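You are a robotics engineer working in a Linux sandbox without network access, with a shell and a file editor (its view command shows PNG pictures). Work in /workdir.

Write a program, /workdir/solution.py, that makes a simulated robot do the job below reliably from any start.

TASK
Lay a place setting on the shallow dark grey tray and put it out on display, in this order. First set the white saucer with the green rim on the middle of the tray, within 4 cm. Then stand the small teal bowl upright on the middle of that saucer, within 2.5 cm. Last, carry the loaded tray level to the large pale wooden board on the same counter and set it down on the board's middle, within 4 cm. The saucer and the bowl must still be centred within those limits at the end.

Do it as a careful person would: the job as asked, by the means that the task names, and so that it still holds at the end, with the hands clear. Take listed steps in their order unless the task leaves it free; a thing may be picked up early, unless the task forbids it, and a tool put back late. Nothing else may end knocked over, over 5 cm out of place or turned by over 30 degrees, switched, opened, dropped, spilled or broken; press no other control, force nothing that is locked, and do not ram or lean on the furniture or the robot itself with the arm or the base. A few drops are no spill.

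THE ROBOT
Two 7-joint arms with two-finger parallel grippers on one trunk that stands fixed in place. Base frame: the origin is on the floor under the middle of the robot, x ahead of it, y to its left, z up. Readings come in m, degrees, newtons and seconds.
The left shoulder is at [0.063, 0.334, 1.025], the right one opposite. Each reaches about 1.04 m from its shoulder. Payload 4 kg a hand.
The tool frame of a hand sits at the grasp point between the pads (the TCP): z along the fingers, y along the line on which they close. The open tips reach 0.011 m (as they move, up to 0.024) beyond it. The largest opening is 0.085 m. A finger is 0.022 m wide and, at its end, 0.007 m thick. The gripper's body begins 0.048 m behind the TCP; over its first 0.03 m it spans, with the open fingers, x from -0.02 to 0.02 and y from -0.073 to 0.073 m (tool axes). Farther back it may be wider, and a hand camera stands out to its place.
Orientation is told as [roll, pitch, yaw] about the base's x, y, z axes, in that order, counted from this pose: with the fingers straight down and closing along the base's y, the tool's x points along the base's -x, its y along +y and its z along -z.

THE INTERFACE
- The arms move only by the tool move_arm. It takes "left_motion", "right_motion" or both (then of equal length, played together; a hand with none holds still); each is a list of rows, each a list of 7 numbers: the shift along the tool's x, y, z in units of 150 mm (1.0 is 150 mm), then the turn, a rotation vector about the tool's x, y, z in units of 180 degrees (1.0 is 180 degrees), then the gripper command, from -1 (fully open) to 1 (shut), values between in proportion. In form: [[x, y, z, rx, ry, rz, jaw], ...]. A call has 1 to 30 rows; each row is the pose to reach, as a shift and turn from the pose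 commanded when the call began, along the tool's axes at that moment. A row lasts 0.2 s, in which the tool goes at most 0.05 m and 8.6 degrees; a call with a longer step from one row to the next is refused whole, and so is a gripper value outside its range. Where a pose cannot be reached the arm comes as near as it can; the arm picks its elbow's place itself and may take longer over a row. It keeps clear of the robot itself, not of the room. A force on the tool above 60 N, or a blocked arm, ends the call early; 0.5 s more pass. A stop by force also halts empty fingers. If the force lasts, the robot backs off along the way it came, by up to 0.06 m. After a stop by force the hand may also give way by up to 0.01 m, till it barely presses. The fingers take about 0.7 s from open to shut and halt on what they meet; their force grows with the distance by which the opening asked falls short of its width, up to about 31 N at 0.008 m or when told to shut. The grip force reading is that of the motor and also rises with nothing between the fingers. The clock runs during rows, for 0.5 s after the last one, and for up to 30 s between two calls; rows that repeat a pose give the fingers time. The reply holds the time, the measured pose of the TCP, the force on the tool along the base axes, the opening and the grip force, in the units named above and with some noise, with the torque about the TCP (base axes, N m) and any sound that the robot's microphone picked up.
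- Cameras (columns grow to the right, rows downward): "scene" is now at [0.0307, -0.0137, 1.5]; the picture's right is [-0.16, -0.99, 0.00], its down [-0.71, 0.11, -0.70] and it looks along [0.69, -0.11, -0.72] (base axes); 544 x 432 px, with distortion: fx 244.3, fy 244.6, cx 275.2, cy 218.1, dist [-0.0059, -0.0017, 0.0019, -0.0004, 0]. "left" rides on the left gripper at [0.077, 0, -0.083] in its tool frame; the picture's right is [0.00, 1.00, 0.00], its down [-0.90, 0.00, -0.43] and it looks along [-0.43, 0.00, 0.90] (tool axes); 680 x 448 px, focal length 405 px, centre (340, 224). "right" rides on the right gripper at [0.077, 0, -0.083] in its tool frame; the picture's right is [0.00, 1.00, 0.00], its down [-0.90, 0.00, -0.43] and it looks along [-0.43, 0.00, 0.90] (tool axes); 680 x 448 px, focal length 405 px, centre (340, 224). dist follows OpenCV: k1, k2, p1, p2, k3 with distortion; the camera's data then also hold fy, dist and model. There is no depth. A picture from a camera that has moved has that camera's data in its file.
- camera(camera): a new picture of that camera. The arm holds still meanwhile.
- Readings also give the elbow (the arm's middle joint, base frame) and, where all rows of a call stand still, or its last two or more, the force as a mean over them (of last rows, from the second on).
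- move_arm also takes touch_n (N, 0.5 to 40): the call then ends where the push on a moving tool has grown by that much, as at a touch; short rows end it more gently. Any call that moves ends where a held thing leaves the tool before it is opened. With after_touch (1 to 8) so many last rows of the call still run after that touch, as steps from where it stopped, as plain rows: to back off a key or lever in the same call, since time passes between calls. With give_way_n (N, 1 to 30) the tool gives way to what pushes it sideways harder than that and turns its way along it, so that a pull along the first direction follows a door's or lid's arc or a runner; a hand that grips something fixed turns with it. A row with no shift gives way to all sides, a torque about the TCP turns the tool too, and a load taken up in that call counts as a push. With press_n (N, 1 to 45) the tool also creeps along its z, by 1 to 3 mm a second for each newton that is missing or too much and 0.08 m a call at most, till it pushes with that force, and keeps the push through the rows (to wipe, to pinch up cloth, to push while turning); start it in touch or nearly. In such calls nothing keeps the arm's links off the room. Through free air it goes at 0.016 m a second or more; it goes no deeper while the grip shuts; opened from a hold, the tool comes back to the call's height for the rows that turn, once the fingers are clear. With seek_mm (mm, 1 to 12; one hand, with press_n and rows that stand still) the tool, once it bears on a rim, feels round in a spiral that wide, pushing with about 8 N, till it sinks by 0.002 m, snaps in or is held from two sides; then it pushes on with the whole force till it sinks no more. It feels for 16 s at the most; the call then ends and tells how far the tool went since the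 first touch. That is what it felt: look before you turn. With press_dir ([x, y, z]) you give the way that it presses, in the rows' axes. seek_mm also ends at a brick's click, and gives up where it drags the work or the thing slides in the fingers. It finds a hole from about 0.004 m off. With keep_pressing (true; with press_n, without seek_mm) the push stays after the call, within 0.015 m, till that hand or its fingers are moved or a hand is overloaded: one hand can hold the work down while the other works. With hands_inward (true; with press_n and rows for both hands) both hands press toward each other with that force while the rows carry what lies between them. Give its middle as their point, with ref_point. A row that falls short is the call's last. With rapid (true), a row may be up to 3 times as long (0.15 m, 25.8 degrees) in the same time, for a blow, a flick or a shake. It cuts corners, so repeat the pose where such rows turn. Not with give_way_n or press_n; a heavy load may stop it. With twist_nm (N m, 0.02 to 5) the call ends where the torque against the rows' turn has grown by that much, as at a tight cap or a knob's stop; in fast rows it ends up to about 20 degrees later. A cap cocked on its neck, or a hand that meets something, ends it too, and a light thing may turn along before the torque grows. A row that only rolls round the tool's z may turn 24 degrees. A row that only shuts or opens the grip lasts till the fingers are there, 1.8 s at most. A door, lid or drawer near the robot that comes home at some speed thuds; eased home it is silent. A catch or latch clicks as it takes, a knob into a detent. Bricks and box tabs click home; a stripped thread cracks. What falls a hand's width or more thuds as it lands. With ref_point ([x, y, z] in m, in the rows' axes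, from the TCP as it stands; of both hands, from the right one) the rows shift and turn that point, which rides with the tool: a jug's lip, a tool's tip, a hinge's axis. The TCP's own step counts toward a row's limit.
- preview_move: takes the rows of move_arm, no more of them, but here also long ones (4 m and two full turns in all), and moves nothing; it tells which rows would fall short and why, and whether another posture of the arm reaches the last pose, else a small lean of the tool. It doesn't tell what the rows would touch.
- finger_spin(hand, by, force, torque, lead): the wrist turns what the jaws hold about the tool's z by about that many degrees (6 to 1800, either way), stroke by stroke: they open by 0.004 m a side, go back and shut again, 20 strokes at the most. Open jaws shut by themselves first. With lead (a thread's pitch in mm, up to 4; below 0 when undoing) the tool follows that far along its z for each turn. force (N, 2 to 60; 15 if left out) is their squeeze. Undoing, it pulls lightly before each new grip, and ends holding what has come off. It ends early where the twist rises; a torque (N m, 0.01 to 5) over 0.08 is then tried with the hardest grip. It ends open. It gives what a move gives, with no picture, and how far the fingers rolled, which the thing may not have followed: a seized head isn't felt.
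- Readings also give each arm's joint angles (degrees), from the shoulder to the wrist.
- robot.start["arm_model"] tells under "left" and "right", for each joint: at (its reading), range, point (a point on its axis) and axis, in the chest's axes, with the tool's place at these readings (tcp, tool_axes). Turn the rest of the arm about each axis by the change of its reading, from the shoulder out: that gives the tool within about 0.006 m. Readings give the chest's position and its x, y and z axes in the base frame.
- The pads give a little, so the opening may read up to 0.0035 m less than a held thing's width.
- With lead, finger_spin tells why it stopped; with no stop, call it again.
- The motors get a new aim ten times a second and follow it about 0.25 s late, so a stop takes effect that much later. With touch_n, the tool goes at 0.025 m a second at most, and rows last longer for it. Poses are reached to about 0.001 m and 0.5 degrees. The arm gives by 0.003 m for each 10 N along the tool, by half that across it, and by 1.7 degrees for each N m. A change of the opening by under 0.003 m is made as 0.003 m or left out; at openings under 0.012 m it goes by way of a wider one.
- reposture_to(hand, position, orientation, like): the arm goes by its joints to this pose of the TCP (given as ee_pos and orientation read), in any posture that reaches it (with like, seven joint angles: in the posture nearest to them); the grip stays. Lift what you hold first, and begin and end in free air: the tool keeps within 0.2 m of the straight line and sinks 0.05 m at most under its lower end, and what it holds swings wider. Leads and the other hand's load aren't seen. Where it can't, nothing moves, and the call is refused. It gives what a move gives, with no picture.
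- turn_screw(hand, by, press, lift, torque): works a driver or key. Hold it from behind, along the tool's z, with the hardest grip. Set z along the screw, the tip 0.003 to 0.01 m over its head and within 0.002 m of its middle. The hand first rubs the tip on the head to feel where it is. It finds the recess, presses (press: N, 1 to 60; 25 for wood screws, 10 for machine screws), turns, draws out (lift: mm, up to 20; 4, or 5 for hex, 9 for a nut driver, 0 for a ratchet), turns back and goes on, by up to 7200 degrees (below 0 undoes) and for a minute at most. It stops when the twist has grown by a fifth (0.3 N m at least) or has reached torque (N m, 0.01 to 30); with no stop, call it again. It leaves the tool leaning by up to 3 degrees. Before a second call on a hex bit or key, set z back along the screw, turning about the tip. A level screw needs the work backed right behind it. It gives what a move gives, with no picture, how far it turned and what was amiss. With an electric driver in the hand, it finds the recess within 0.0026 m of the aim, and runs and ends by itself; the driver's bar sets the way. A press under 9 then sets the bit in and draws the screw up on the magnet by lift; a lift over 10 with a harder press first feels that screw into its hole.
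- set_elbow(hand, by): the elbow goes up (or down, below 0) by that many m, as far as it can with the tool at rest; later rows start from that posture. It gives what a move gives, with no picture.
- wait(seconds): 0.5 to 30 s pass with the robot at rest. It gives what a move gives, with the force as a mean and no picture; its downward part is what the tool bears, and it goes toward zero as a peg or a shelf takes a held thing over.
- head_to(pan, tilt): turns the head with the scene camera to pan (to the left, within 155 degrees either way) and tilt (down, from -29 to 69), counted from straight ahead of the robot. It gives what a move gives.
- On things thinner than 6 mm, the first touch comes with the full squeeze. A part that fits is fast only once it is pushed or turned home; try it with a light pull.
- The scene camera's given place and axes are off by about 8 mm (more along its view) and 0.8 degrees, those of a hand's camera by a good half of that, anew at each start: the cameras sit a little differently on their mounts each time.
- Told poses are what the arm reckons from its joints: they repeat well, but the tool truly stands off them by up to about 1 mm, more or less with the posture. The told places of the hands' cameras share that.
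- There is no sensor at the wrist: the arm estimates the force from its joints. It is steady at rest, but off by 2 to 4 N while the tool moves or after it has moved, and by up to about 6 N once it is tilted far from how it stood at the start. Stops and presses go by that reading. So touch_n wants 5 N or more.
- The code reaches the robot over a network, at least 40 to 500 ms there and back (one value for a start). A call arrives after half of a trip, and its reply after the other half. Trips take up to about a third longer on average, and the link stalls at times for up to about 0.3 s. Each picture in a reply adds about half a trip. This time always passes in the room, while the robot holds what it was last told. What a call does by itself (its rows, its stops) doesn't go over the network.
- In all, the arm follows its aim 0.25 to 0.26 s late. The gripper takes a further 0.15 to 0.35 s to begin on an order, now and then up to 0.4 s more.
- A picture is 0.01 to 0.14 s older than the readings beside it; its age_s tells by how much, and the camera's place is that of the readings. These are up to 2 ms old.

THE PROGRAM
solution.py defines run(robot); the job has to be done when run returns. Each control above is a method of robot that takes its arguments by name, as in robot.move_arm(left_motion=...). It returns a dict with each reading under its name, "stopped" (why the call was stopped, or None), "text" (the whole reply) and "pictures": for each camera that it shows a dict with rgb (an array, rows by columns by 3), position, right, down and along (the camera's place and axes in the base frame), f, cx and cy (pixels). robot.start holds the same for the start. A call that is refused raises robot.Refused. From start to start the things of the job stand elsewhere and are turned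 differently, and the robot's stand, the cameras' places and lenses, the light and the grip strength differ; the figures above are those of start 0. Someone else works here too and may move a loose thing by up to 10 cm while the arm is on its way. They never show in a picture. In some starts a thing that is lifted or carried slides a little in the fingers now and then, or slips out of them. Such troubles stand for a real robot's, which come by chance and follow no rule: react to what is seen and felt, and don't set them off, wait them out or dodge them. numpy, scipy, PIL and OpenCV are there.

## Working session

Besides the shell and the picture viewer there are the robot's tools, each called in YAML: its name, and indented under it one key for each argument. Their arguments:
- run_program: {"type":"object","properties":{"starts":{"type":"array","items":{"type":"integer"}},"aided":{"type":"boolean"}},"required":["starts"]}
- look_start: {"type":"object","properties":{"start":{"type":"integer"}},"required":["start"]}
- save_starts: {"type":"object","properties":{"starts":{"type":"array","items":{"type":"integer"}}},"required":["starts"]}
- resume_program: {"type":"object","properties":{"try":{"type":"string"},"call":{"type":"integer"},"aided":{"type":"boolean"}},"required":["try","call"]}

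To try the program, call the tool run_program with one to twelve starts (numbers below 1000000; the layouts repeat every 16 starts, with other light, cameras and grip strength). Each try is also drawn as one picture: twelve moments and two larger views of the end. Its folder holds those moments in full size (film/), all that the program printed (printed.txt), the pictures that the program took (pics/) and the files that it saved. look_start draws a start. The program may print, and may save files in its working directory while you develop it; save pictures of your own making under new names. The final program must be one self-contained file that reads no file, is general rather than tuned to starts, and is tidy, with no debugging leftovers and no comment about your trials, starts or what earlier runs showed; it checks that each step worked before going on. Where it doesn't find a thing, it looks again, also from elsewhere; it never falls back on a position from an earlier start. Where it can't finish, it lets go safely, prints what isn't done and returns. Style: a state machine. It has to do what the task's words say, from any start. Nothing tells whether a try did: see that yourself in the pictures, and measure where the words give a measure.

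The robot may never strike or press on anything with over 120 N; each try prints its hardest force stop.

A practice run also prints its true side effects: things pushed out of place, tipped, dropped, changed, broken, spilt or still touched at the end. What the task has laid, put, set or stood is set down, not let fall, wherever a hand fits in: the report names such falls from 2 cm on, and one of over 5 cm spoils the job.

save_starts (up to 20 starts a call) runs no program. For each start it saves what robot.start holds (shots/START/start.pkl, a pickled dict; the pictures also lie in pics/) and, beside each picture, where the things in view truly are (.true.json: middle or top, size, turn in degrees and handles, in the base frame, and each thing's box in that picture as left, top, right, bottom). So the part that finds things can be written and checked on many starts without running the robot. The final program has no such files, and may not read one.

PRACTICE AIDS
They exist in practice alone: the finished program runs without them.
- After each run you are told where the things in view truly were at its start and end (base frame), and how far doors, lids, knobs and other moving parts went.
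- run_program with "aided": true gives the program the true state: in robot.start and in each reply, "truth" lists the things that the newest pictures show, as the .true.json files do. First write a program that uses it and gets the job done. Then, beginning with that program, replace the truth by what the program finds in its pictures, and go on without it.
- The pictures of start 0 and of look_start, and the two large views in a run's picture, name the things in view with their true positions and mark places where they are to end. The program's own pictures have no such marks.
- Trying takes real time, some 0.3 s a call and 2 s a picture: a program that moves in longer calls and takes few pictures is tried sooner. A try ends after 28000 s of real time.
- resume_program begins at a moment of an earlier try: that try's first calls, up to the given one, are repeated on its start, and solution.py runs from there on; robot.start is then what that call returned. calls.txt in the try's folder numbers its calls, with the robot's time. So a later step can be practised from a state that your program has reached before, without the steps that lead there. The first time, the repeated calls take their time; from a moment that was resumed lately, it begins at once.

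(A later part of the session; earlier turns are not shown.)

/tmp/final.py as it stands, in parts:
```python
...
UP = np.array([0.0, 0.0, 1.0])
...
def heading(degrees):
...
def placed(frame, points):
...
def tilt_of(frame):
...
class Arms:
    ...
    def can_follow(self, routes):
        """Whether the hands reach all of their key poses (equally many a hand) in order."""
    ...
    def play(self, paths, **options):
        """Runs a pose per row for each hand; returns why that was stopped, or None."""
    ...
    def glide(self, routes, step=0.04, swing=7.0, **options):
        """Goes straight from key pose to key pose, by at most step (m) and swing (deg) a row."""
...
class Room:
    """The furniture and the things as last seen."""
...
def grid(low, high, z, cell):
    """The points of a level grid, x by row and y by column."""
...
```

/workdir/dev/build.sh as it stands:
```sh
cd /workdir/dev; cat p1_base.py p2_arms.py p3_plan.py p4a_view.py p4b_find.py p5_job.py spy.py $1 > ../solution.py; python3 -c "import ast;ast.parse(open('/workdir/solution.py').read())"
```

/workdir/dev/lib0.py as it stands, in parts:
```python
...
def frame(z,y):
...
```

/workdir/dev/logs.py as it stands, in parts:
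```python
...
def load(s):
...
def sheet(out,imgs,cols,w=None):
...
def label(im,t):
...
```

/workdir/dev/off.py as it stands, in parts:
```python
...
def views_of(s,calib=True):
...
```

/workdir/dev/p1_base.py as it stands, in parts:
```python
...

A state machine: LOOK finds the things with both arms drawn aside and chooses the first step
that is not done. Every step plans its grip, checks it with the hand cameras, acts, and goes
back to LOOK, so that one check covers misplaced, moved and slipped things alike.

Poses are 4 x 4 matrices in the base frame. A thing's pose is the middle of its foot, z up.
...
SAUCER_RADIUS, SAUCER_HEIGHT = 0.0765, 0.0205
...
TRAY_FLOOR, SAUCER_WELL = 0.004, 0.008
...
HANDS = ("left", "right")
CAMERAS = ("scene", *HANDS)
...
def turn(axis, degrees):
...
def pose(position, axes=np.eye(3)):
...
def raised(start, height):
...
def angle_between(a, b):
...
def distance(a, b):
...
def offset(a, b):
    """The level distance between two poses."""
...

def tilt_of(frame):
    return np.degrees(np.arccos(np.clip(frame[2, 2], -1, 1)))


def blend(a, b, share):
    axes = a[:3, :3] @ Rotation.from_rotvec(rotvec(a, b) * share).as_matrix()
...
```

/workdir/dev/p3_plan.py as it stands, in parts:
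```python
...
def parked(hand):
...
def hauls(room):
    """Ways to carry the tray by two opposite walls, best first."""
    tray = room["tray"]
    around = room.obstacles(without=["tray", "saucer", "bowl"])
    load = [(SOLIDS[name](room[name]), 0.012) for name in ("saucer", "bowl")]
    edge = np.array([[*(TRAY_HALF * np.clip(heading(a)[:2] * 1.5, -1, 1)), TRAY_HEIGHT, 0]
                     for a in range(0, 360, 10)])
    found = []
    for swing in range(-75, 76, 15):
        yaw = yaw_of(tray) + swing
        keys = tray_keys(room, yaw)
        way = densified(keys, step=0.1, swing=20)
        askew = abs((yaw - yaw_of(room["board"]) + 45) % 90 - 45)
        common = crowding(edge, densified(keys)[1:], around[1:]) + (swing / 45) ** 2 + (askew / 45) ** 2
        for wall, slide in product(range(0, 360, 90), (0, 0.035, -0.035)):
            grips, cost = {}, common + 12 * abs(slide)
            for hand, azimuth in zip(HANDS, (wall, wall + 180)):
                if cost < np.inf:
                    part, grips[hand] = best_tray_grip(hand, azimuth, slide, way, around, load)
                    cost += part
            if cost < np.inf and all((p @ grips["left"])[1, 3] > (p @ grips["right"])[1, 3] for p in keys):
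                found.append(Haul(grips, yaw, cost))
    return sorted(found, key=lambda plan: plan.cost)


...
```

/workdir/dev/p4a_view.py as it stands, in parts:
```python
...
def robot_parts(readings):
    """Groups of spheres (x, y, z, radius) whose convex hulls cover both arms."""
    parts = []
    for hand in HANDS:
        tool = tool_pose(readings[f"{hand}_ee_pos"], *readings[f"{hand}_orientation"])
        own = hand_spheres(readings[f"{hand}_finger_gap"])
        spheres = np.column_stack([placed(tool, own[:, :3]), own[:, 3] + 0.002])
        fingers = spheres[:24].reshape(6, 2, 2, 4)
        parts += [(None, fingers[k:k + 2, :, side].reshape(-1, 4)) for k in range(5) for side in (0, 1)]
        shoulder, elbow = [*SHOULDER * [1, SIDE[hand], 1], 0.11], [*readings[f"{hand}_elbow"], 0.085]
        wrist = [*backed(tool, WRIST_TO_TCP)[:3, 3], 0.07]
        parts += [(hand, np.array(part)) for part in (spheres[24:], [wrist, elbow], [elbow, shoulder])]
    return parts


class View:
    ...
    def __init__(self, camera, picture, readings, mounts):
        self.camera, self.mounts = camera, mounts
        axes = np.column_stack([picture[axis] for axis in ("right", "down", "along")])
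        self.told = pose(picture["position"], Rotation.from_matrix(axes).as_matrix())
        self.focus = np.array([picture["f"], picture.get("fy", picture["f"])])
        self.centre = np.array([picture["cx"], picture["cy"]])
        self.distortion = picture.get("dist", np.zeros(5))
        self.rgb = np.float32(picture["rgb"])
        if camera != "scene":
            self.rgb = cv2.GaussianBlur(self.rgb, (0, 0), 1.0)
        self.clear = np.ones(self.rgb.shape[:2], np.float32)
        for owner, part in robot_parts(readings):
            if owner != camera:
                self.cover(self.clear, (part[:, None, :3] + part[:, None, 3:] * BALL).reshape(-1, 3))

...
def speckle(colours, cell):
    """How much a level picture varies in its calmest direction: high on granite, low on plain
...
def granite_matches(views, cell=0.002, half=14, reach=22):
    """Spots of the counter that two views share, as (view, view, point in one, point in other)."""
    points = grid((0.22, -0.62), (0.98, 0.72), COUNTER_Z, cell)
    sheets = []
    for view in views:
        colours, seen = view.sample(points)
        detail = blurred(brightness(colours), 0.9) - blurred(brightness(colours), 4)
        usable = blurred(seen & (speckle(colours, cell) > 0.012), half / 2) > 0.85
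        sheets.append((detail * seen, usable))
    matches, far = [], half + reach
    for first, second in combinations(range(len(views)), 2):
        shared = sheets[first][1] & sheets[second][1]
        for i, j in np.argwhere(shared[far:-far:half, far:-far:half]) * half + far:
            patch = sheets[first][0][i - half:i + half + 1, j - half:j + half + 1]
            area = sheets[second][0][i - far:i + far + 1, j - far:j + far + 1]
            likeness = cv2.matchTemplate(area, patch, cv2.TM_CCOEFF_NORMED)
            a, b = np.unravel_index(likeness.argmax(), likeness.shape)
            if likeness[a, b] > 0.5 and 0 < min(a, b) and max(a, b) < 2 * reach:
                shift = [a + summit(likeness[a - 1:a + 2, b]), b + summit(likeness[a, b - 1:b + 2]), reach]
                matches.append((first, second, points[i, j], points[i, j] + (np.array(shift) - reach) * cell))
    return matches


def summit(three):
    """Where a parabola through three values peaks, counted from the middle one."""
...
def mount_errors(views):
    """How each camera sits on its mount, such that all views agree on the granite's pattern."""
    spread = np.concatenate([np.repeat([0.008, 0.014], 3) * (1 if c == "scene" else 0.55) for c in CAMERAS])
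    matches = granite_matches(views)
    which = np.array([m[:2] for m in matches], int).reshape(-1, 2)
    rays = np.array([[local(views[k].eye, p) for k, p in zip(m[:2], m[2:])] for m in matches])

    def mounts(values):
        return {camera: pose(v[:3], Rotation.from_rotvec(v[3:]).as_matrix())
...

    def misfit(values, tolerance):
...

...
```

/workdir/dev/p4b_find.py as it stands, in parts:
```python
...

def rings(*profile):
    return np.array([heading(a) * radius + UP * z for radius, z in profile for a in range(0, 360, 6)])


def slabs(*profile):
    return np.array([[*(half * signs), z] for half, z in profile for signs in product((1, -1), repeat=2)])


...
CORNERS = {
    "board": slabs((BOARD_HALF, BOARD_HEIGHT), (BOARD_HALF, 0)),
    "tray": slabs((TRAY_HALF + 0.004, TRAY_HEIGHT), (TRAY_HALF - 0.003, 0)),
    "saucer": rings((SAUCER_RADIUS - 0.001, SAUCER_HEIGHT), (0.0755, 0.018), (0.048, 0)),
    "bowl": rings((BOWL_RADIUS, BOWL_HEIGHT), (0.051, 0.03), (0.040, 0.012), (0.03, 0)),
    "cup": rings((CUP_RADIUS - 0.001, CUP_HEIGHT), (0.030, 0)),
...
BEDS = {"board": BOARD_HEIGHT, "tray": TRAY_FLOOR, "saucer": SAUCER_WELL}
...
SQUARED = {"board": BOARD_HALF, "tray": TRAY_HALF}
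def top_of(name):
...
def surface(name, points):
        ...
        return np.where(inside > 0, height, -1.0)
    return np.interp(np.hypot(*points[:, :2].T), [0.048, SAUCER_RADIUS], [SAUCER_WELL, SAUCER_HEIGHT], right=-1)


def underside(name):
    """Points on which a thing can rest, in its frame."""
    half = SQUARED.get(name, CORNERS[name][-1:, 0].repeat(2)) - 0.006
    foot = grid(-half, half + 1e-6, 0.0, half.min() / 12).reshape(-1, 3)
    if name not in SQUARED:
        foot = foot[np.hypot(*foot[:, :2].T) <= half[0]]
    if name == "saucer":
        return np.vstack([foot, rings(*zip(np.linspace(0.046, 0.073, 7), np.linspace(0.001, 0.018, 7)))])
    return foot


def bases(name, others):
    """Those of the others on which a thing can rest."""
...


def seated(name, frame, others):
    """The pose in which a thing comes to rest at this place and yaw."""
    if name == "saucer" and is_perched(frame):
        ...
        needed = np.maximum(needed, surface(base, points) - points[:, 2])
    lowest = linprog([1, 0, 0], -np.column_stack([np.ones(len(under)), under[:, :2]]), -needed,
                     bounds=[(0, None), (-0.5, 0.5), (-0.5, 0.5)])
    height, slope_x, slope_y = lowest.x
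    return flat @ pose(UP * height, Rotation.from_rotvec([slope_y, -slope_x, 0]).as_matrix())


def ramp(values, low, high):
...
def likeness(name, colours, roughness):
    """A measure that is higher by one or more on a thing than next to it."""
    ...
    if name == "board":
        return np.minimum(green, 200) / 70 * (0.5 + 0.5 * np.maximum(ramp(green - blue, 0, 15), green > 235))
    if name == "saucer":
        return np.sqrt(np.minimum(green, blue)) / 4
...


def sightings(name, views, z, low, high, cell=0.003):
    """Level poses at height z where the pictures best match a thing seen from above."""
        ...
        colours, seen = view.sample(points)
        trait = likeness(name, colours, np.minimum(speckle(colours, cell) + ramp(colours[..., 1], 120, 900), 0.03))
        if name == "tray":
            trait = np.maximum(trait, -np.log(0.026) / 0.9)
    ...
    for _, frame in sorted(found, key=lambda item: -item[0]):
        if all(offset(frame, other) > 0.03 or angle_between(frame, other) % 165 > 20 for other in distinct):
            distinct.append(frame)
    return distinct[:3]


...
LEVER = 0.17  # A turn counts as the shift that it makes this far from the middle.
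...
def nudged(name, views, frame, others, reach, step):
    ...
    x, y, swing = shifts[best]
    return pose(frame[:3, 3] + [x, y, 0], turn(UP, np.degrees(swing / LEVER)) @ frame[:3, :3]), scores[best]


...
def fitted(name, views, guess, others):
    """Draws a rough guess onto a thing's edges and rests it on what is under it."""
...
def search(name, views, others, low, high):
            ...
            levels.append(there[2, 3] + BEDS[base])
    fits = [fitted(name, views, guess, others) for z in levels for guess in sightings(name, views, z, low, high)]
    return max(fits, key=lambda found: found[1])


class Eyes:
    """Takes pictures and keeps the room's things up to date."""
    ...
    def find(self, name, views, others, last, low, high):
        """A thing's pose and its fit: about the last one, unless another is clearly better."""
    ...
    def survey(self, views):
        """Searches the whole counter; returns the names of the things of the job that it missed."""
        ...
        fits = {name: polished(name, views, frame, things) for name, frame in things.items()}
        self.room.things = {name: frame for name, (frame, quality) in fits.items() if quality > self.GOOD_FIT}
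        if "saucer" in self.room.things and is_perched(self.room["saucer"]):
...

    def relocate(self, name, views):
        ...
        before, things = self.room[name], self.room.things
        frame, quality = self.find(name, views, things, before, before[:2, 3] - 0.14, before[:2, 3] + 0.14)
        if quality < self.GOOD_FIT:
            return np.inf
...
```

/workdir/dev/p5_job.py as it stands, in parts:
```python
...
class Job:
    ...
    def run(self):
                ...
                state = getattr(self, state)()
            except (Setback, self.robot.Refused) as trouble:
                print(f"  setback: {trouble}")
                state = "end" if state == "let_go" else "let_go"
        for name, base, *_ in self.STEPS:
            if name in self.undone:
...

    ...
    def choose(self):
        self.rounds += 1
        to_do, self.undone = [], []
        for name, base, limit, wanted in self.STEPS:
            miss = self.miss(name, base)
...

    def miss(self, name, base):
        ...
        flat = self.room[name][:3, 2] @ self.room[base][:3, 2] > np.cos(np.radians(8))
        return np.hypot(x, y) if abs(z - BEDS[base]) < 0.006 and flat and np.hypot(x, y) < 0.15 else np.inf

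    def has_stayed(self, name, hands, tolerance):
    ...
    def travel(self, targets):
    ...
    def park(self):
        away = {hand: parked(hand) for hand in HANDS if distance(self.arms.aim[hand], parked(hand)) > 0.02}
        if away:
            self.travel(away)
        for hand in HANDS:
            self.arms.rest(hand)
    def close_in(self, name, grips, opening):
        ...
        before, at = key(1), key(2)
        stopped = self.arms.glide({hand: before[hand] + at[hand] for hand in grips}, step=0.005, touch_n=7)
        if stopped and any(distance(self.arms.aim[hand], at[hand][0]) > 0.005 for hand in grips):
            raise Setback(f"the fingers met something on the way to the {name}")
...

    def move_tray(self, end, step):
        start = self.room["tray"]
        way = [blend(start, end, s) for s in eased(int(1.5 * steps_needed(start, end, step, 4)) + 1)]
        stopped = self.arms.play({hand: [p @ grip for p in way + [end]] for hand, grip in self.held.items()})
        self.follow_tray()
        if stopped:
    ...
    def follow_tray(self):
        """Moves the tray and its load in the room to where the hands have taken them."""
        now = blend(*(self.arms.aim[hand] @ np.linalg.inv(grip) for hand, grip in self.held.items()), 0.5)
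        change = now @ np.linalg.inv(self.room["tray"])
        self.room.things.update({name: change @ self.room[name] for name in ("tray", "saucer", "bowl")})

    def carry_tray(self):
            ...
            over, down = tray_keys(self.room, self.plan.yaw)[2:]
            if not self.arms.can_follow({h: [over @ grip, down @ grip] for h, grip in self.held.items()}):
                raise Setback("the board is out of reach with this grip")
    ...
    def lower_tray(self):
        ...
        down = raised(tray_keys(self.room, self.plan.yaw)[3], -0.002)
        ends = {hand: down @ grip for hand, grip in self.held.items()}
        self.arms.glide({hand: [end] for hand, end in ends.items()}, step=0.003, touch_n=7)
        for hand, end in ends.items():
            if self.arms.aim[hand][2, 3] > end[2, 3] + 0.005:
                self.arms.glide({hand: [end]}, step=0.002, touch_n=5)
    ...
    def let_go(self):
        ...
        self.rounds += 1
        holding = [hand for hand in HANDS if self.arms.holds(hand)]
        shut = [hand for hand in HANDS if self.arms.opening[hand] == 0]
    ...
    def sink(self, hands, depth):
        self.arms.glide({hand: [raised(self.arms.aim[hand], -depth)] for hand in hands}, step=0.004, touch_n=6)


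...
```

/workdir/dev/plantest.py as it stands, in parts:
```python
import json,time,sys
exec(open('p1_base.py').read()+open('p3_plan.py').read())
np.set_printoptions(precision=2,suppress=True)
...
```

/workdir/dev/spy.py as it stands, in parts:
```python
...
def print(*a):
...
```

```bash
cd /workdir; sed -E 's/ q\[[^]]*\]//g' runs/020_start34/trace.txt | awk '/forced drop bowl/{p=1} p' | grep -E "bowl" | grep -v "on the" | cut -c1-200 | head -24; cd dev; python3 - <<'E'
from logs import *
L=load('020_start34'); print([(k,e['cam'],e['tag'],e['truth']['bowl']['tilt']) for k,e in enumerate(L) if 55<k<76])
sheet('/tmp/a.png',[label(L[k]['pic']['rgb'],f"{k} {L[k]['cam']}") for k in (63,65,66,71,72,73)],3,600)
E
```

```text
  setback: forced drop bowl
     eyes 59 board(0.7) 1.1mm/-0.3d; tray(0.59) 1.1mm/-0.3d; saucer(0.66) 0.6mm; bowl(0.1) 3.0mm; cup(0.67) 1.5mm
     eyes 61 bowl(0.76) 3.0mm
     eyes 63 bowl(0.2) 3.0mm
  the bowl is not where it was
     eyes 72 board(0.69) 1.1mm/-0.3d; tray(0.55) 1.1mm/-0.3d; saucer(0.63) 1.1mm; bowl(0.2) 6.7mm; cup(0.69) 1.2mm
     eyes 74 bowl(0.54) 11.8mm BAD
  the bowl is not where it was
     eyes 83 board(0.68) 1.1mm/-0.3d; tray(0.58) 1.1mm/-0.3d; saucer(0.73) 1.1mm; bowl(0.55) 13.5mm BAD; cup(0.67) 1.2mm
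     eyes 85 bowl(0.79) 3.8mm
  the bowl is not where it was
     eyes 94 board(0.7) 1.1mm/-0.3d; tray(0.59) 1.1mm/-0.3d; saucer(0.66) 0.6mm; bowl(0.79) 3.0mm; cup(0.67) 1.2mm
     eyes 96 bowl(0.75) 2.6mm
     eyes 98 bowl(0.19) 2.6mm
  the bowl is not where it was
     eyes 107 board(0.68) 1.1mm/-0.3d; tray(0.55) 1.1mm/-0.3d; saucer(0.63) 1.1mm; bowl(0.19) 6.6mm; cup(0.67) 1.2mm
     eyes 109 bowl(0.69) 18.5mm BAD
  the bowl is not where it was
     eyes 118 board(0.67) 1.1mm/-0.3d; tray(0.58) 1.1mm/-0.3d; saucer(0.72) 1.1mm; bowl(0.09) none BAD; cup(0.67) 0.7mm
  setback: not found: bowl
     eyes 127 board(0.69) 1.1mm/-0.3d; tray(0.59) 1.1mm/-0.3d; saucer(0.66) 0.6mm; bowl(0.09) 10.5mm BAD; cup(0.67) 0.7mm
     eyes 129 bowl(0.76) 3.6mm
  the bowl is not where it was
     eyes 138 board(0.69) 0.5mm/-0.5d; tray(0.56) 1.1mm/-0.3d; saucer(0.64) 1.1mm; bowl(0.19) 6.6mm; cup(0.67) 0.7mm
[(56, 'left', 'look_closer:bowl', 5), (57, 'right', 'look_closer:bowl', 5), (58, 'scene', 'look_closer:bowl', 5), (59, 'scene', 'take_dish:bowl', 5), (60, 'right', 'take_dish:bowl', 5), (61, 'scene', 'take_dish:bowl', 5), (62, 'right', 'take_dish:bowl', 5), (63, 'left', 'look_closer:bowl', 5), (64, 'right', 'look_closer:bowl', 5), (65, 'left', 'look_closer:bowl', 5), (66, 'right', 'look_closer:bowl', 5), (67, 'left', 'look_closer:bowl', 5), (68, 'right', 'look_closer:bowl', 5), (69, 'left', 'look_closer:bowl', 5), (70, 'right', 'look_closer:bowl', 5), (71, 'scene', 'look_closer:bowl', 5), (72, 'scene', 'take_dish:bowl', 5), (73, 'left', 'take_dish:bowl', 5), (74, 'left', 'look_closer:bowl', 5), (75, 'right', 'look_closer:bowl', 5)]
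```

View /tmp/a.png

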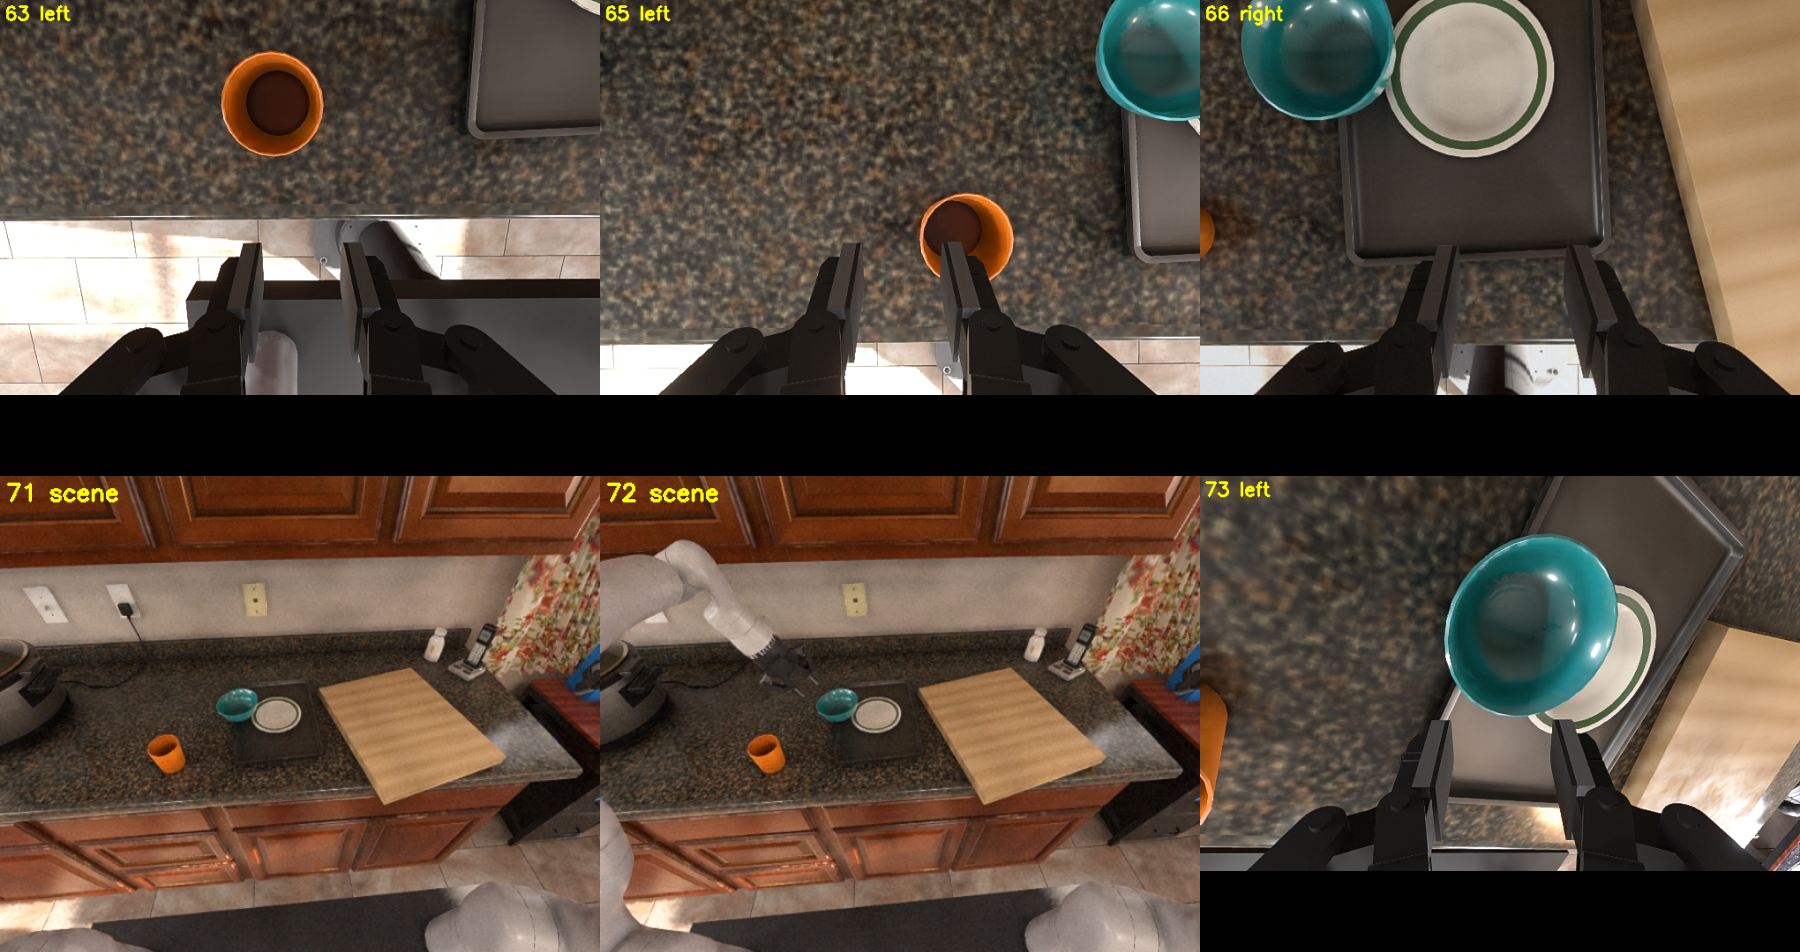

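```bash
cd /workdir/dev; python3 - <<'E'
def sub(f,a,b):
    s=open(f).read(); assert s.count(a)==1,(f,a,s.count(a)); open(f,'w').write(s.replace(a,b))
s=open('p4b_find.py').read(); i=s.index('def underside'); j=s.index('def bases')
s=s[:i]+'''def underside(name):
    """Points on which a thing can rest, in its frame."""
    if name in SQUARED:
        half = SQUARED[name] - 0.006
        return grid(-half, half + 1e-6, 0.0, half.min() / 12).reshape(-1, 3)
    radii, _, heights = CORNERS[name][::-1][RING_POINTS - 1::RING_POINTS].T
    return rings(*((r, np.interp(r, radii - 0.003, heights)) for r in np.arange(0, radii[-1], 0.005)))


'''+s[j:]
open('p4b_find.py','w').write(s)
sub('p4b_find.py','''def rings(*profile):
    return np.array([heading(a) * radius + UP * z for radius, z in profile for a in range(0, 360, 6)])
''','''RING = np.array([heading(a) for a in range(0, 360, 6)])


def rings(*profile):
    return np.vstack([RING * radius + UP * z for radius, z in profile])
''')
sub('p4b_find.py','CORNERS[name][::-1][RING_POINTS - 1::RING_POINTS].T','CORNERS[name][::len(RING)][::-1].T')
sub('p4b_find.py','''    lowest = linprog([1, 0, 0], -np.column_stack([np.ones(len(under)), under[:, :2]]), -needed,
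                     bounds=[(0, None), (-0.5, 0.5), (-0.5, 0.5)])
    height, slope_x, slope_y = lowest.x
''','''    lifts = np.column_stack([np.ones(len(under)), under[:, :2], -under[:, :2]])
    lowest = linprog([1] + [0.006] * 4, -lifts, -needed, bounds=[(0, None)] + [(0, 0.5)] * 4).x
    height, (slope_x, slope_y) = lowest[0], lowest[1:3] - lowest[3:]
''')
sub('p4b_find.py','''    """The pose in which a thing comes to rest at this place and yaw."""''',
'''    """The pose in which a thing rests lowest at this place and yaw; level if it nearly balances."""''')
E
export OMP_NUM_THREADS=1 OPENBLAS_NUM_THREADS=1; cat > e9.py <<'E'
from off import *
np.set_printoptions(precision=4,suppress=True,linewidth=200)
for s in sys.argv[1:]:
    L,V=views_of(s); r=Room(); r.front=L[0]['truth']['saucer']['centre'][0]-.108; eyes=Eyes(None,None,r)
    k=0;n=0
    while k<len(L) and n<4:
        if L[k]['tag'].startswith('look_closer'):
            j=k
            while L[j]['cam']!='scene': j+=1
            r.things={}; miss=eyes.survey(V[k:j+1]); T=L[j]['truth']; k=j; n+=1
            print(s,j,miss,*[f"{n} {np.linalg.norm(placed(f,UP*top_of(n)/2)-T[n]['centre'])*1000:.1f} t{tilt_of(f):.0f}/{T[n]['tilt']}" for n,f in r.things.items()],flush=True)
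        k+=1
E
(python3 e9.py 020_start34 019_start36 020_start36 > /tmp/o1 &  python3 e9.py 015_start17 015_start20 020_start39 020_start40 > /tmp/o2; wait); cat /tmp/o1 /tmp/o2
```

```text
020_start34 25 [] board 1.0 t0/0 tray 0.5 t0/0 saucer 0.8 t16/15 bowl 0.5 t0/0 cup 1.1 t0/0
020_start34 45 [] board 1.4 t0/0 tray 1.0 t0/0 saucer 1.0 t0/0 bowl 1.1 t0/0 cup 0.5 t0/0
020_start34 58 [] board 1.0 t0/0 tray 1.0 t0/0 saucer 1.0 t0/0 bowl 2.3 t0/5 cup 0.9 t0/0
020_start34 71 [] board 1.0 t0/0 tray 1.0 t0/0 saucer 0.8 t0/0 bowl 1.5 t0/5 cup 1.1 t0/0
019_start36 25 [] board 1.0 t0/0 tray 1.0 t0/0 saucer 0.5 t19/18 bowl 2.1 t0/0 cup 0.5 t0/0
019_start36 38 [] board 2.0 t0/0 tray 1.0 t0/0 saucer 0.6 t19/18 bowl 1.7 t0/0 cup 1.1 t0/0
019_start36 51 [] board 1.0 t0/0 tray 1.0 t0/0 saucer 0.5 t19/18 bowl 2.1 t0/0 cup 0.5 t0/0
019_start36 64 [] board 1.0 t0/0 tray 1.0 t0/0 saucer 0.6 t19/18 bowl 2.1 t0/0 cup 0.5 t0/0
020_start36 25 [] board 1.0 t0/0 tray 0.5 t0/0 saucer 1.7 t17/15 bowl 2.1 t0/0 cup 0.5 t0/0
020_start36 45 [] board 1.0 t0/0 tray 1.1 t0/0 saucer 1.4 t0/0 bowl 1.5 t0/0 cup 1.1 t0/0
020_start36 58 [] board 1.0 t0/0 tray 1.1 t0/0 saucer 1.4 t0/0 bowl 1.1 t0/0 cup 0.5 t0/0
015_start17 28 [] board 1.1 t0/0 tray 1.0 t0/0 saucer 1.0 t0/0 bowl 3.2 t0/0 cup 1.1 t0/0
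015_start17 39 [] board 1.0 t0/0 tray 1.0 t0/0 saucer 1.0 t0/0 bowl 3.0 t0/0 cup 1.1 t0/0
015_start17 73 [] board 0.7 t0/0 tray 1.0 t0/0 saucer 1.4 t0/0 bowl 2.3 t0/0 cup 1.1 t0/0
015_start17 86 [] board 1.1 t0/0 tray 1.0 t8/8 saucer 1.6 t8/8 bowl 2.3 t8/8 cup 0.9 t0/0
015_start20 44 [] board 2.0 t0/0 tray 0.6 t10/10 saucer 1.2 t10/10 bowl 2.8 t10/10 cup 1.1 t0/0
020_start39 25 [] board 2.0 t0/0 tray 0.5 t0/0 saucer 0.5 t13/13 bowl 2.3 t0/0 cup 1.1 t0/0
020_start39 45 [] board 2.0 t0/0 tray 0.5 t0/0 saucer 1.0 t0/0 bowl 1.7 t0/0 cup 1.1 t0/0
020_start39 58 [] board 2.0 t0/0 tray 0.0 t0/0 saucer 1.0 t0/0 bowl 1.1 t0/0 cup 0.9 t0/0
020_start40 25 [] board 1.0 t0/0 tray 0.5 t0/0 saucer 1.0 t19/19 bowl 2.1 t0/0 cup 1.5 t0/0
020_start40 45 [] board 1.0 t0/0 tray 1.0 t0/0 saucer 1.4 t0/0 bowl 2.7 t0/2 cup 1.5 t0/0
```

```bash
cd /workdir/dev; cp p*.py bak/; python3 - <<'E'
def sub(f,a,b):
    s=open(f).read(); assert s.count(a)==1,(f,a,s.count(a)); open(f,'w').write(s.replace(a,b))
sub('p1_base.py','''def tilt_of(frame):
    return np.degrees(np.arccos(np.clip(frame[2, 2], -1, 1)))


''','')
open('off.py','a').write('def tilt_of(frame): return np.degrees(np.arccos(np.clip(frame[2, 2], -1, 1)))\n')
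sub('p1_base.py','''A state machine: LOOK finds the things with both arms drawn aside and chooses the first step
that is not done. Every step plans its grip, checks it with the hand cameras, acts, and goes
back to LOOK, so that one check covers misplaced, moved and slipped things alike.
''','''A state machine (see Job). After each step the things are found anew and the first step that is
not done is chosen, so that one check covers misplaced, moved and slipped things alike:

    set_up, look, look_closer -> choose
    choose -> take_dish -> carry_dish -> lay_saucer or stand_bowl -> leave_dish -> look
    choose -> slide_saucer -> leave_dish -> look
    choose -> take_tray -> carry_tray -> lower_tray -> look
    choose -> end
    any setback -> let_go -> look_closer
''')
sub('p3_plan.py','''            if cost < np.inf and all((p @ grips["left"])[1, 3] > (p @ grips["right"])[1, 3] for p in keys):
''','''            if cost < np.inf and all((p @ (grips["left"] - grips["right"]))[1, 3] > 0 for p in keys):
''')
sub('p3_plan.py','''    """Ways to carry the tray by two opposite walls, best first."""''','''    """Ways to carry the tray by two opposite walls with the arms uncrossed, best first."""''')
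sub('p4a_view.py','''            likeness = cv2.matchTemplate(area, patch, cv2.TM_CCOEFF_NORMED)
            a, b = np.unravel_index(likeness.argmax(), likeness.shape)
            if likeness[a, b] > 0.5 and 0 < min(a, b) and max(a, b) < 2 * reach:
                shift = [a + summit(likeness[a - 1:a + 2, b]), b + summit(likeness[a, b - 1:b + 2]), reach]
                matches.append((first, second, points[i, j], points[i, j] + (np.array(shift) - reach) * cell))
''','''            score = cv2.matchTemplate(area, patch, cv2.TM_CCOEFF_NORMED)
            a, b = np.unravel_index(score.argmax(), score.shape)
            if score[a, b] > 0.5 and 0 < min(a, b) and max(a, b) < 2 * reach:
                shift = np.array([a - reach + summit(score[a - 1:a + 2, b]),
                                  b - reach + summit(score[a, b - 1:b + 2]), 0])
                matches.append((first, second, points[i, j], points[i, j] + shift * cell))
''')
sub('p4a_view.py','''    spread = np.concatenate([np.repeat([0.008, 0.014], 3) * (1 if c == "scene" else 0.55) for c in CAMERAS])
''','''    spread = np.outer([1, 0.55, 0.55], np.repeat([0.008, 0.014], 3)).ravel()  # m and rad, by camera
''')
sub('p4a_view.py','''    """Groups of spheres (x, y, z, radius) whose convex hulls cover both arms."""''',
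'''    """Groups of spheres (x, y, z, radius) whose convex hulls cover both arms.

    Each comes with the name of the camera that cannot see it, if any.
    """''')
sub('p4a_view.py','''        for owner, part in robot_parts(readings):
            if owner != camera:''','''        for unseen_by, part in robot_parts(readings):
            if unseen_by != camera:''')
sub('p4b_find.py','''    return np.array([[*(half * signs), z] for half, z in profile for signs in product((1, -1), repeat=2)])
''','''    quadrants = list(product((1, -1), repeat=2))
    return np.array([[*(half * signs), z] for half, z in profile for signs in quadrants])
''')
sub('p4b_find.py','''    return np.interp(np.hypot(*points[:, :2].T), [0.048, SAUCER_RADIUS], [SAUCER_WELL, SAUCER_HEIGHT], right=-1)
''','''    radii = np.hypot(*points[:, :2].T)
    return np.interp(radii, [0.048, SAUCER_RADIUS], [SAUCER_WELL, SAUCER_HEIGHT], right=-1)
''')
sub('p4b_find.py','''        return np.minimum(green, 200) / 70 * (0.5 + 0.5 * np.maximum(ramp(green - blue, 0, 15), green > 235))
''','''        wooden = np.maximum(ramp(green - blue, 0, 15), green > 235)
        return np.minimum(green, 200) / 70 * (0.5 + 0.5 * wooden)
''')
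sub('p4b_find.py','''        trait = likeness(name, colours, np.minimum(speckle(colours, cell) + ramp(colours[..., 1], 120, 900), 0.03))
''','''        roughness = np.minimum(speckle(colours, cell) + ramp(colours[..., 1], 120, 900), 0.03)
        trait = likeness(name, colours, roughness)
''')
sub('p4b_find.py','''        if all(offset(frame, other) > 0.03 or angle_between(frame, other) % 165 > 20 for other in distinct):
''','''        if all(offset(frame, kept) > 0.03 or angle_between(frame, kept) % 165 > 20 for kept in distinct):
''')
sub('p4b_find.py','''    return pose(frame[:3, 3] + [x, y, 0], turn(UP, np.degrees(swing / LEVER)) @ frame[:3, :3]), scores[best]
''','''    axes = turn(UP, np.degrees(swing / LEVER)) @ frame[:3, :3]
    return pose(frame[:3, 3] + [x, y, 0], axes), scores[best]
''')
sub('p4b_find.py','''    fits = [fitted(name, views, guess, others) for z in levels for guess in sightings(name, views, z, low, high)]
    return max(fits, key=lambda found: found[1])
''','''    guesses = [guess for z in levels for guess in sightings(name, views, z, low, high)]
    return max((fitted(name, views, guess, others) for guess in guesses), key=lambda found: found[1])
''')
sub('p4b_find.py','''{name: frame for name, (frame, quality) in fits.items() if quality > self.GOOD_FIT}''','''{name: frame for name, (frame, fit) in fits.items() if fit > self.GOOD_FIT}''')
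sub('p4b_find.py','''        frame, quality = self.find(name, views, things, before, before[:2, 3] - 0.14, before[:2, 3] + 0.14)
''','''        low, high = before[:2, 3] - 0.14, before[:2, 3] + 0.14
        frame, quality = self.find(name, views, things, before, low, high)
''')
sub('p5_job.py','''        return np.hypot(x, y) if abs(z - BEDS[base]) < 0.006 and flat and np.hypot(x, y) < 0.15 else np.inf
''','''        rests = flat and abs(z - BEDS[base]) < 0.006 and np.hypot(x, y) < 0.15
        return np.hypot(x, y) if rests else np.inf
''')
sub('p5_job.py','''        away = {hand: parked(hand) for hand in HANDS if distance(self.arms.aim[hand], parked(hand)) > 0.02}
        if away:
            self.travel(away)
''','''        away = [hand for hand in HANDS if distance(self.arms.aim[hand], parked(hand)) > 0.02]
        if away:
            self.travel({hand: parked(hand) for hand in away})
''')
sub('p5_job.py','''        stopped = self.arms.glide({hand: before[hand] + at[hand] for hand in grips}, step=0.005, touch_n=7)
''','''        routes = {hand: before[hand] + at[hand] for hand in grips}
        stopped = self.arms.glide(routes, step=0.005, touch_n=7)
''')
sub('p5_job.py','''        stopped = self.arms.play({hand: [p @ grip for p in way + [end]] for hand, grip in self.held.items()})
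''','''        stopped = self.arms.play(self.hands_at(way + [end]))
''')
sub('p5_job.py','''    def move_tray(self, end, step):
''','''    def hands_at(self, tray_poses):
        """The poses of both hands that go with these poses of the tray that they hold."""
        return {hand: [p @ grip for p in tray_poses] for hand, grip in self.held.items()}

    def move_tray(self, end, step):
''')
sub('p5_job.py','''        now = blend(*(self.arms.aim[hand] @ np.linalg.inv(grip) for hand, grip in self.held.items()), 0.5)
        change = now @ np.linalg.inv(self.room["tray"])
''','''        by_hand = [self.arms.aim[hand] @ np.linalg.inv(grip) for hand, grip in self.held.items()]
        change = blend(*by_hand, 0.5) @ np.linalg.inv(self.room["tray"])
''')
sub('p5_job.py','''self.arms.can_follow({h: [over @ grip, down @ grip] for h, grip in self.held.items()}):''','''self.arms.can_follow(self.hands_at([over, down])):''')
sub('p5_job.py','''        ends = {hand: down @ grip for hand, grip in self.held.items()}
        self.arms.glide({hand: [end] for hand, end in ends.items()}, step=0.003, touch_n=7)
        for hand, end in ends.items():
''','''        routes = self.hands_at([down])
        self.arms.glide(routes, step=0.003, touch_n=7)
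        for hand, (end,) in routes.items():
''')
sub('p5_job.py','''        self.arms.glide({hand: [raised(self.arms.aim[hand], -depth)] for hand in hands}, step=0.004, touch_n=6)
''','''        routes = {hand: [raised(self.arms.aim[hand], -depth)] for hand in hands}
        self.arms.glide(routes, step=0.004, touch_n=6)
''')
sub('p5_job.py','''            except (Setback, self.robot.Refused) as trouble:
''','''            except Exception as trouble:  # Whatever went wrong, the hands have to let go safely.
''')
sub('p5_job.py','''                state = "end" if state == "let_go" else "let_go"
''','''                self.rounds += 1
                state = "end" if state == "let_go" else "let_go"
''')
sub('p5_job.py','''        self.rounds += 1
        holding =''','''        holding =''')
E
sed -n '/^class Job/,$p' p5_job.py
```

```text
class Job:
    """The states of the job. Each state's method returns the name of the next state."""

    MAX_ROUNDS = 16
    # What is laid on what, the limit of the task, and the offset above which it is redone (m).
    STEPS = (("saucer", "tray", 0.04, 0.028), ("bowl", "saucer", 0.025, 0.015),
             ("tray", "board", 0.04, 0.025))
    # Where the hands look from: x, the y between them, and the pitch and yaw of the left one.
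    FORWARD_VIEWS = ((0.41, 0.10, 10, 180), (0.47, 0.17, 25, 180), (0.57, 0.17, 45, 180),
                     (0.52, -0.17, 35, 180))
    TURNED_VIEWS = ((0.50, 0.17, 20, 90), (0.44, 0.17, 0, 20))

    def __init__(self, robot):
        self.robot, self.arms, self.room = robot, Arms(robot), Room()
        self.eyes = Eyes(robot, self.arms, self.room)
        self.rounds = self.closer_looks = 0
        self.undone = [name for name, *_ in self.STEPS]
        self.name = self.plan = self.held = self.put = None

    def run(self):
        state = "set_up"
        while state != "end":
            print(f"{self.arms.readings['t']:6.1f} s  {state}")
            try:
                state = getattr(self, state)()
            except Exception as trouble:  # Whatever went wrong, the hands have to let go safely.
                print(f"  setback: {trouble}")
                self.rounds += 1
                state = "end" if state == "let_go" else "let_go"
        for name, base, *_ in self.STEPS:
            if name in self.undone:
                print(f"NOT DONE: the {name} is not confirmed on the middle of the {base}")
        if not self.undone:
            print("done")

    # Looking and choosing.

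    def set_up(self):
        """Calibrates the cameras on the counter's pattern and finds the things."""
        self.arms.turn_head(-5, 45)
        for hand in HANDS:
            self.arms.rest(hand)
        views = [self.eyes.view("scene"), *self.sweep(self.FORWARD_VIEWS + self.TURNED_VIEWS, 0.0)]
        for hand in HANDS:
            self.arms.rest(hand)
        self.eyes.calibrate(views)
        return "look_closer" if self.eyes.survey(views) else "choose"

    def sweep(self, stations, aside):
        """Pictures from both hands at each station, or from as near to it as they come."""
        views = []
        for x, y, pitch, yaw in stations:
            self.arms.glide({hand: [lookout(hand, x, y + aside, pitch, yaw)] for hand in HANDS})
            if self.arms.readings["stopped"]:
                raise Setback(self.arms.readings["stopped"])
            views += [self.eyes.view(hand) for hand in HANDS]
        return views

    def look(self):
        """The scene camera alone will do as long as the faint tray is where it is expected."""
        self.park()
        expected = self.room["tray"]
        missing = self.eyes.survey([self.eyes.view("scene")])
        return "look_closer" if missing or distance(self.room["tray"], expected) > 0.01 else "choose"

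    def look_closer(self):
        """Looks with the hands too, from other places each time."""
        self.park()
        views = self.sweep(self.FORWARD_VIEWS, (0.0, 0.06, -0.06)[self.closer_looks % 3])
        self.closer_looks += 1
        self.park()
        missing = self.eyes.survey(views + [self.eyes.view("scene")])
        if missing:
            raise Setback(f"not found: {', '.join(missing)}")
        return "choose"

    def choose(self):
        self.rounds += 1
        to_do, self.undone = [], []
        for name, base, limit, wanted in self.STEPS:
            miss = self.miss(name, base)
            print(f"  {name} on the {base}: " + (f"{miss * 1000:.0f} mm off" if miss < np.inf else "no"))
            if miss > limit:
                self.undone.append(name)
            if miss > (wanted if self.rounds <= self.MAX_ROUNDS // 2 else limit):
                to_do.append(name)
        if "saucer" in to_do and "saucer" not in self.undone and "bowl" not in self.undone:
            to_do.remove("saucer")
        if not to_do or self.rounds > self.MAX_ROUNDS:
            return "end"
        self.name = to_do[0]
        if self.name == "saucer" and is_within(self.room["saucer"], self.room["tray"]):
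            return "slide_saucer"
        return "take_tray" if self.name == "tray" else "take_dish"

    def miss(self, name, base):
        """How far a thing is from the middle of its base; infinite if it doesn't rest flat on it."""
        x, y, z = local(self.room[base], self.room[name][:3, 3])
        flat = self.room[name][:3, 2] @ self.room[base][:3, 2] > np.cos(np.radians(8))
        rests = flat and abs(z - BEDS[base]) < 0.006 and np.hypot(x, y) < 0.15
        return np.hypot(x, y) if rests else np.inf

    def has_stayed(self, name, hands, tolerance):
        """Looks at a thing again and tells whether it is seen within tolerance of where it was."""
        gone = self.eyes.relocate(name, [self.eyes.view(camera) for camera in ("scene", *hands)])
        if gone > tolerance:
            print(f"  the {name} is not where it was")
        return gone <= tolerance

    # Moving empty hands.

    def travel(self, targets):
        routes = {}
        for hand, target in targets.items():
            choices = free_routes(self.room, hand, self.arms.aim[hand], target, self.arms.opening[hand])
            routes[hand] = next((r for r in choices if self.arms.can_follow({hand: r})), None)
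            if routes[hand] is None:
                raise Setback(f"no free way for the {hand} hand")
        self.arms.go(routes)

    def park(self):
        away = [hand for hand in HANDS if distance(self.arms.aim[hand], parked(hand)) > 0.02]
        if away:
            self.travel({hand: parked(hand) for hand in away})
        for hand in HANDS:
            self.arms.rest(hand)

    def close_in(self, name, grips, opening):
        """Brings open fingers around a thing's rim, looking on the way; False if it has moved."""
        def key(index):
            return {hand: [approach_keys(self.room[name] @ grip)[index]] for hand, grip in grips.items()}

        self.arms.opening.update({hand: opening for hand in grips})
        self.travel({hand: keys[0] for hand, keys in key(0).items()})
        if not self.has_stayed(name, grips, 0.02):
            return False
        self.arms.go(key(1), step=0.02, touch_n=12)
        if not self.has_stayed(name, grips, 0.012):
            self.arms.go({hand: [raised(self.arms.aim[hand], 0.06)] for hand in grips})
            return False
        before, at = key(1), key(2)
        routes = {hand: before[hand] + at[hand] for hand in grips}
        stopped = self.arms.glide(routes, step=0.005, touch_n=7)
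        if stopped and any(distance(self.arms.aim[hand], at[hand][0]) > 0.005 for hand in grips):
            raise Setback(f"the fingers met something on the way to the {name}")
        return True

    def pinch(self, hands):
        self.arms.set_fingers(hands, 0)
        self.check_hold(hands)

    def check_hold(self, hands):
        if not all(self.arms.holds(hand) for hand in hands):
            raise Setback(f"the {self.name} is not in the fingers")

    def back_off(self, hands):
        keys = {hand: approach_keys(self.arms.aim[hand]) for hand in hands}
        self.arms.glide({hand: [keys[hand][1]] for hand in hands}, step=0.012)
        self.arms.glide({hand: [keys[hand][0]] for hand in hands}, step=0.025)

    # The saucer and the bowl.

    def take_dish(self):
        name, room = self.name, self.room
        for plan in transfers(room, name)[:12]:
            take = room[name] @ plan.take
            put = put_choices(room, name, plan.hand, take, plan.puts)[0]
            if self.arms.can_follow({plan.hand: [*approach_keys(take), raised(put, HOVER[name]), put]}):
                break
        else:
            raise Setback(f"no grip for the {name}")
        self.plan, hand = plan, plan.hand
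        if not self.close_in(name, {hand: plan.take}, take_opening(room, name)):
            return "look_closer"
        self.pinch([hand])
        self.held, lift = np.linalg.inv(plan.take), 0.04
        if name == "saucer":
            self.held = np.linalg.inv(saucer_grip(0, FULL_PINCH, np.sign(plan.take[2, 1])))
            lift = 0.022 if is_perched(room[name]) else HOVER[name]
        self.arms.go({hand: [raised(self.arms.aim[hand], lift)]}, step=0.008)
        self.check_hold([hand])
        return "carry_dish"

    def carry_dish(self):
        name, hand = self.name, self.plan.hand
        base = "tray" if name == "saucer" else "saucer"
        for _ in range(4):
            start, goal = self.arms.aim[hand], dish_goal(self.room, name)
            for put in put_choices(self.room, name, hand, start, self.plan.puts)[:6]:
                keys = dish_route(self.room, name, hand, start, raised(put, HOVER[name]), self.held)
                if keys and self.arms.can_follow({hand: keys + [put]}):
                    break
            else:
                raise Setback(f"no way to the {base}")
            self.arms.go({hand: keys}, step=0.02, swing=4)
            self.check_hold([hand])
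            self.room.things[name] = self.arms.aim[hand] @ self.held
            if self.has_stayed(base, [hand], 0.015):
                self.put = moved(put, dish_goal(self.room, name)[:3, 3] - goal[:3, 3])
                return "lay_saucer" if name == "saucer" else "stand_bowl"
            self.arms.go({hand: [raised(self.arms.aim[hand], 0.02)]}, step=0.01)
            for thing in ("tray", "saucer")[:1 + (name == "bowl")]:
                self.has_stayed(thing, [hand], 0.015)
        raise Setback(f"the {base} isn't found")

    def lay_saucer(self):
        """Touches down with the far edge, then lets the near rim ride down on the lower finger."""
        hand = self.plan.hand
        self.arms.go({hand: [raised(self.put, HOVER["saucer"])]}, step=0.01)
        self.arms.glide({hand: [raised(self.put, 0.028)]}, step=0.005, touch_n=9)
        self.arms.set_fingers([hand], LEAVE_OPENING["saucer"])
        self.arms.glide({hand: [self.put]}, step=0.004, touch_n=6)
        return "leave_dish"

    def slide_saucer(self):
        """Draws a saucer that lies on the tray to its middle, along with what stands on it."""
        room = self.room
        for plan in slides(room)[:12]:
            if self.arms.can_follow({plan.hand: approach_keys(room["saucer"] @ plan.take)}):
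                break
        else:
            raise Setback("no grip for the saucer")
        self.plan, hand = plan, plan.hand
        if not self.close_in("saucer", {hand: plan.take}, SCOOP_OPENING):
            return "look_closer"
        self.pinch([hand])
        shift = dish_goal(room, "saucer")[:3, 3] - room["saucer"][:3, 3]
        self.arms.glide({hand: [moved(self.arms.aim[hand], shift * [1, 1, 0])]}, step=0.004, touch_n=12)
        self.arms.set_fingers([hand], SCOOP_OPENING)
        return "leave_dish"

    def stand_bowl(self):
        hand = self.plan.hand
        self.arms.go({hand: [raised(self.put, HOVER["bowl"])]}, step=0.01)
        self.arms.glide({hand: [raised(self.put, -0.004)]}, step=0.003, touch_n=5)
        self.arms.set_fingers([hand], LEAVE_OPENING["bowl"])
        return "leave_dish"

    def leave_dish(self):
        self.room.things[self.name] = dish_goal(self.room, self.name)
        self.back_off([self.plan.hand])
        return "look"

    # The tray.

    def take_tray(self):
        for plan in hauls(self.room)[:12]:
            way = densified(tray_keys(self.room, plan.yaw), step=0.15)
            routes = {hand: approach_keys(way[0] @ grip) + [p @ grip for p in way[1:]]
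                      for hand, grip in plan.grips.items()}
            if self.arms.can_follow(routes):
                break
        else:
            raise Setback("no grip for the tray")
        self.plan = plan
        if not self.close_in("tray", plan.grips, TAKE_OPENING["tray"]):
            return "look_closer"
        self.pinch(HANDS)
        self.held = {hand: np.linalg.inv(self.room["tray"]) @ self.arms.aim[hand] for hand in HANDS}
        self.move_tray(tray_keys(self.room, plan.yaw)[1], step=0.008)
        return "carry_tray"

    def hands_at(self, tray_poses):
        """The poses of both hands that go with these poses of the tray that they hold."""
        return {hand: [p @ grip for p in tray_poses] for hand, grip in self.held.items()}

    def move_tray(self, end, step):
        start = self.room["tray"]
        way = [blend(start, end, s) for s in eased(int(1.5 * steps_needed(start, end, step, 4)) + 1)]
        stopped = self.arms.play(self.hands_at(way + [end]))
        self.follow_tray()
        if stopped:
            raise Setback(stopped)
        self.check_hold(HANDS)

    def follow_tray(self):
        """Moves the tray and its load in the room to where the hands have taken them."""
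        by_hand = [self.arms.aim[hand] @ np.linalg.inv(grip) for hand, grip in self.held.items()]
        change = blend(*by_hand, 0.5) @ np.linalg.inv(self.room["tray"])
        self.room.things.update({name: change @ self.room[name] for name in ("tray", "saucer", "bowl")})

    def carry_tray(self):
        for _ in range(4):
            over, down = tray_keys(self.room, self.plan.yaw)[2:]
            if not self.arms.can_follow(self.hands_at([over, down])):
                raise Setback("the board is out of reach with this grip")
            self.move_tray(over, step=0.028)
            if self.has_stayed("board", HANDS, 0.012):
                return "lower_tray"
        raise Setback("the board isn't found")

    def lower_tray(self):
        """Lowers both hands till a touch, then a hand that is still high by itself."""
        down = raised(tray_keys(self.room, self.plan.yaw)[3], -0.002)
        routes = self.hands_at([down])
        self.arms.glide(routes, step=0.003, touch_n=7)
        for hand, (end,) in routes.items():
            if self.arms.aim[hand][2, 3] > end[2, 3] + 0.005:
                self.arms.glide({hand: [end]}, step=0.002, touch_n=5)
        self.follow_tray()
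        self.arms.set_fingers(HANDS, LEAVE_OPENING["tray"])
        self.back_off(HANDS)
        return "look"

    # Trouble.

    def let_go(self):
        """Sets down whatever is held, opens, and brings the hands up clear of the things."""
        holding = [hand for hand in HANDS if self.arms.holds(hand)]
        shut = [hand for hand in HANDS if self.arms.opening[hand] == 0]
        if holding:
            self.sink(holding, 0.15)
        if shut:
            self.arms.set_fingers(shut, LEAVE_OPENING[self.name])
        if holding and self.name == "saucer":
            self.sink(holding, 0.03)
        low = [hand for hand in HANDS if self.arms.aim[hand][2, 3] < COUNTER_Z + 0.16]
        if low:
            self.back_off(low)
        if self.rounds > self.MAX_ROUNDS:
            return "end"
        return "set_up" if self.room.front is None else "look_closer"

    def sink(self, hands, depth):
        routes = {hand: [raised(self.arms.aim[hand], -depth)] for hand in hands}
        self.arms.glide(routes, step=0.004, touch_n=6)


def run(robot):
    Job(robot).run()
```

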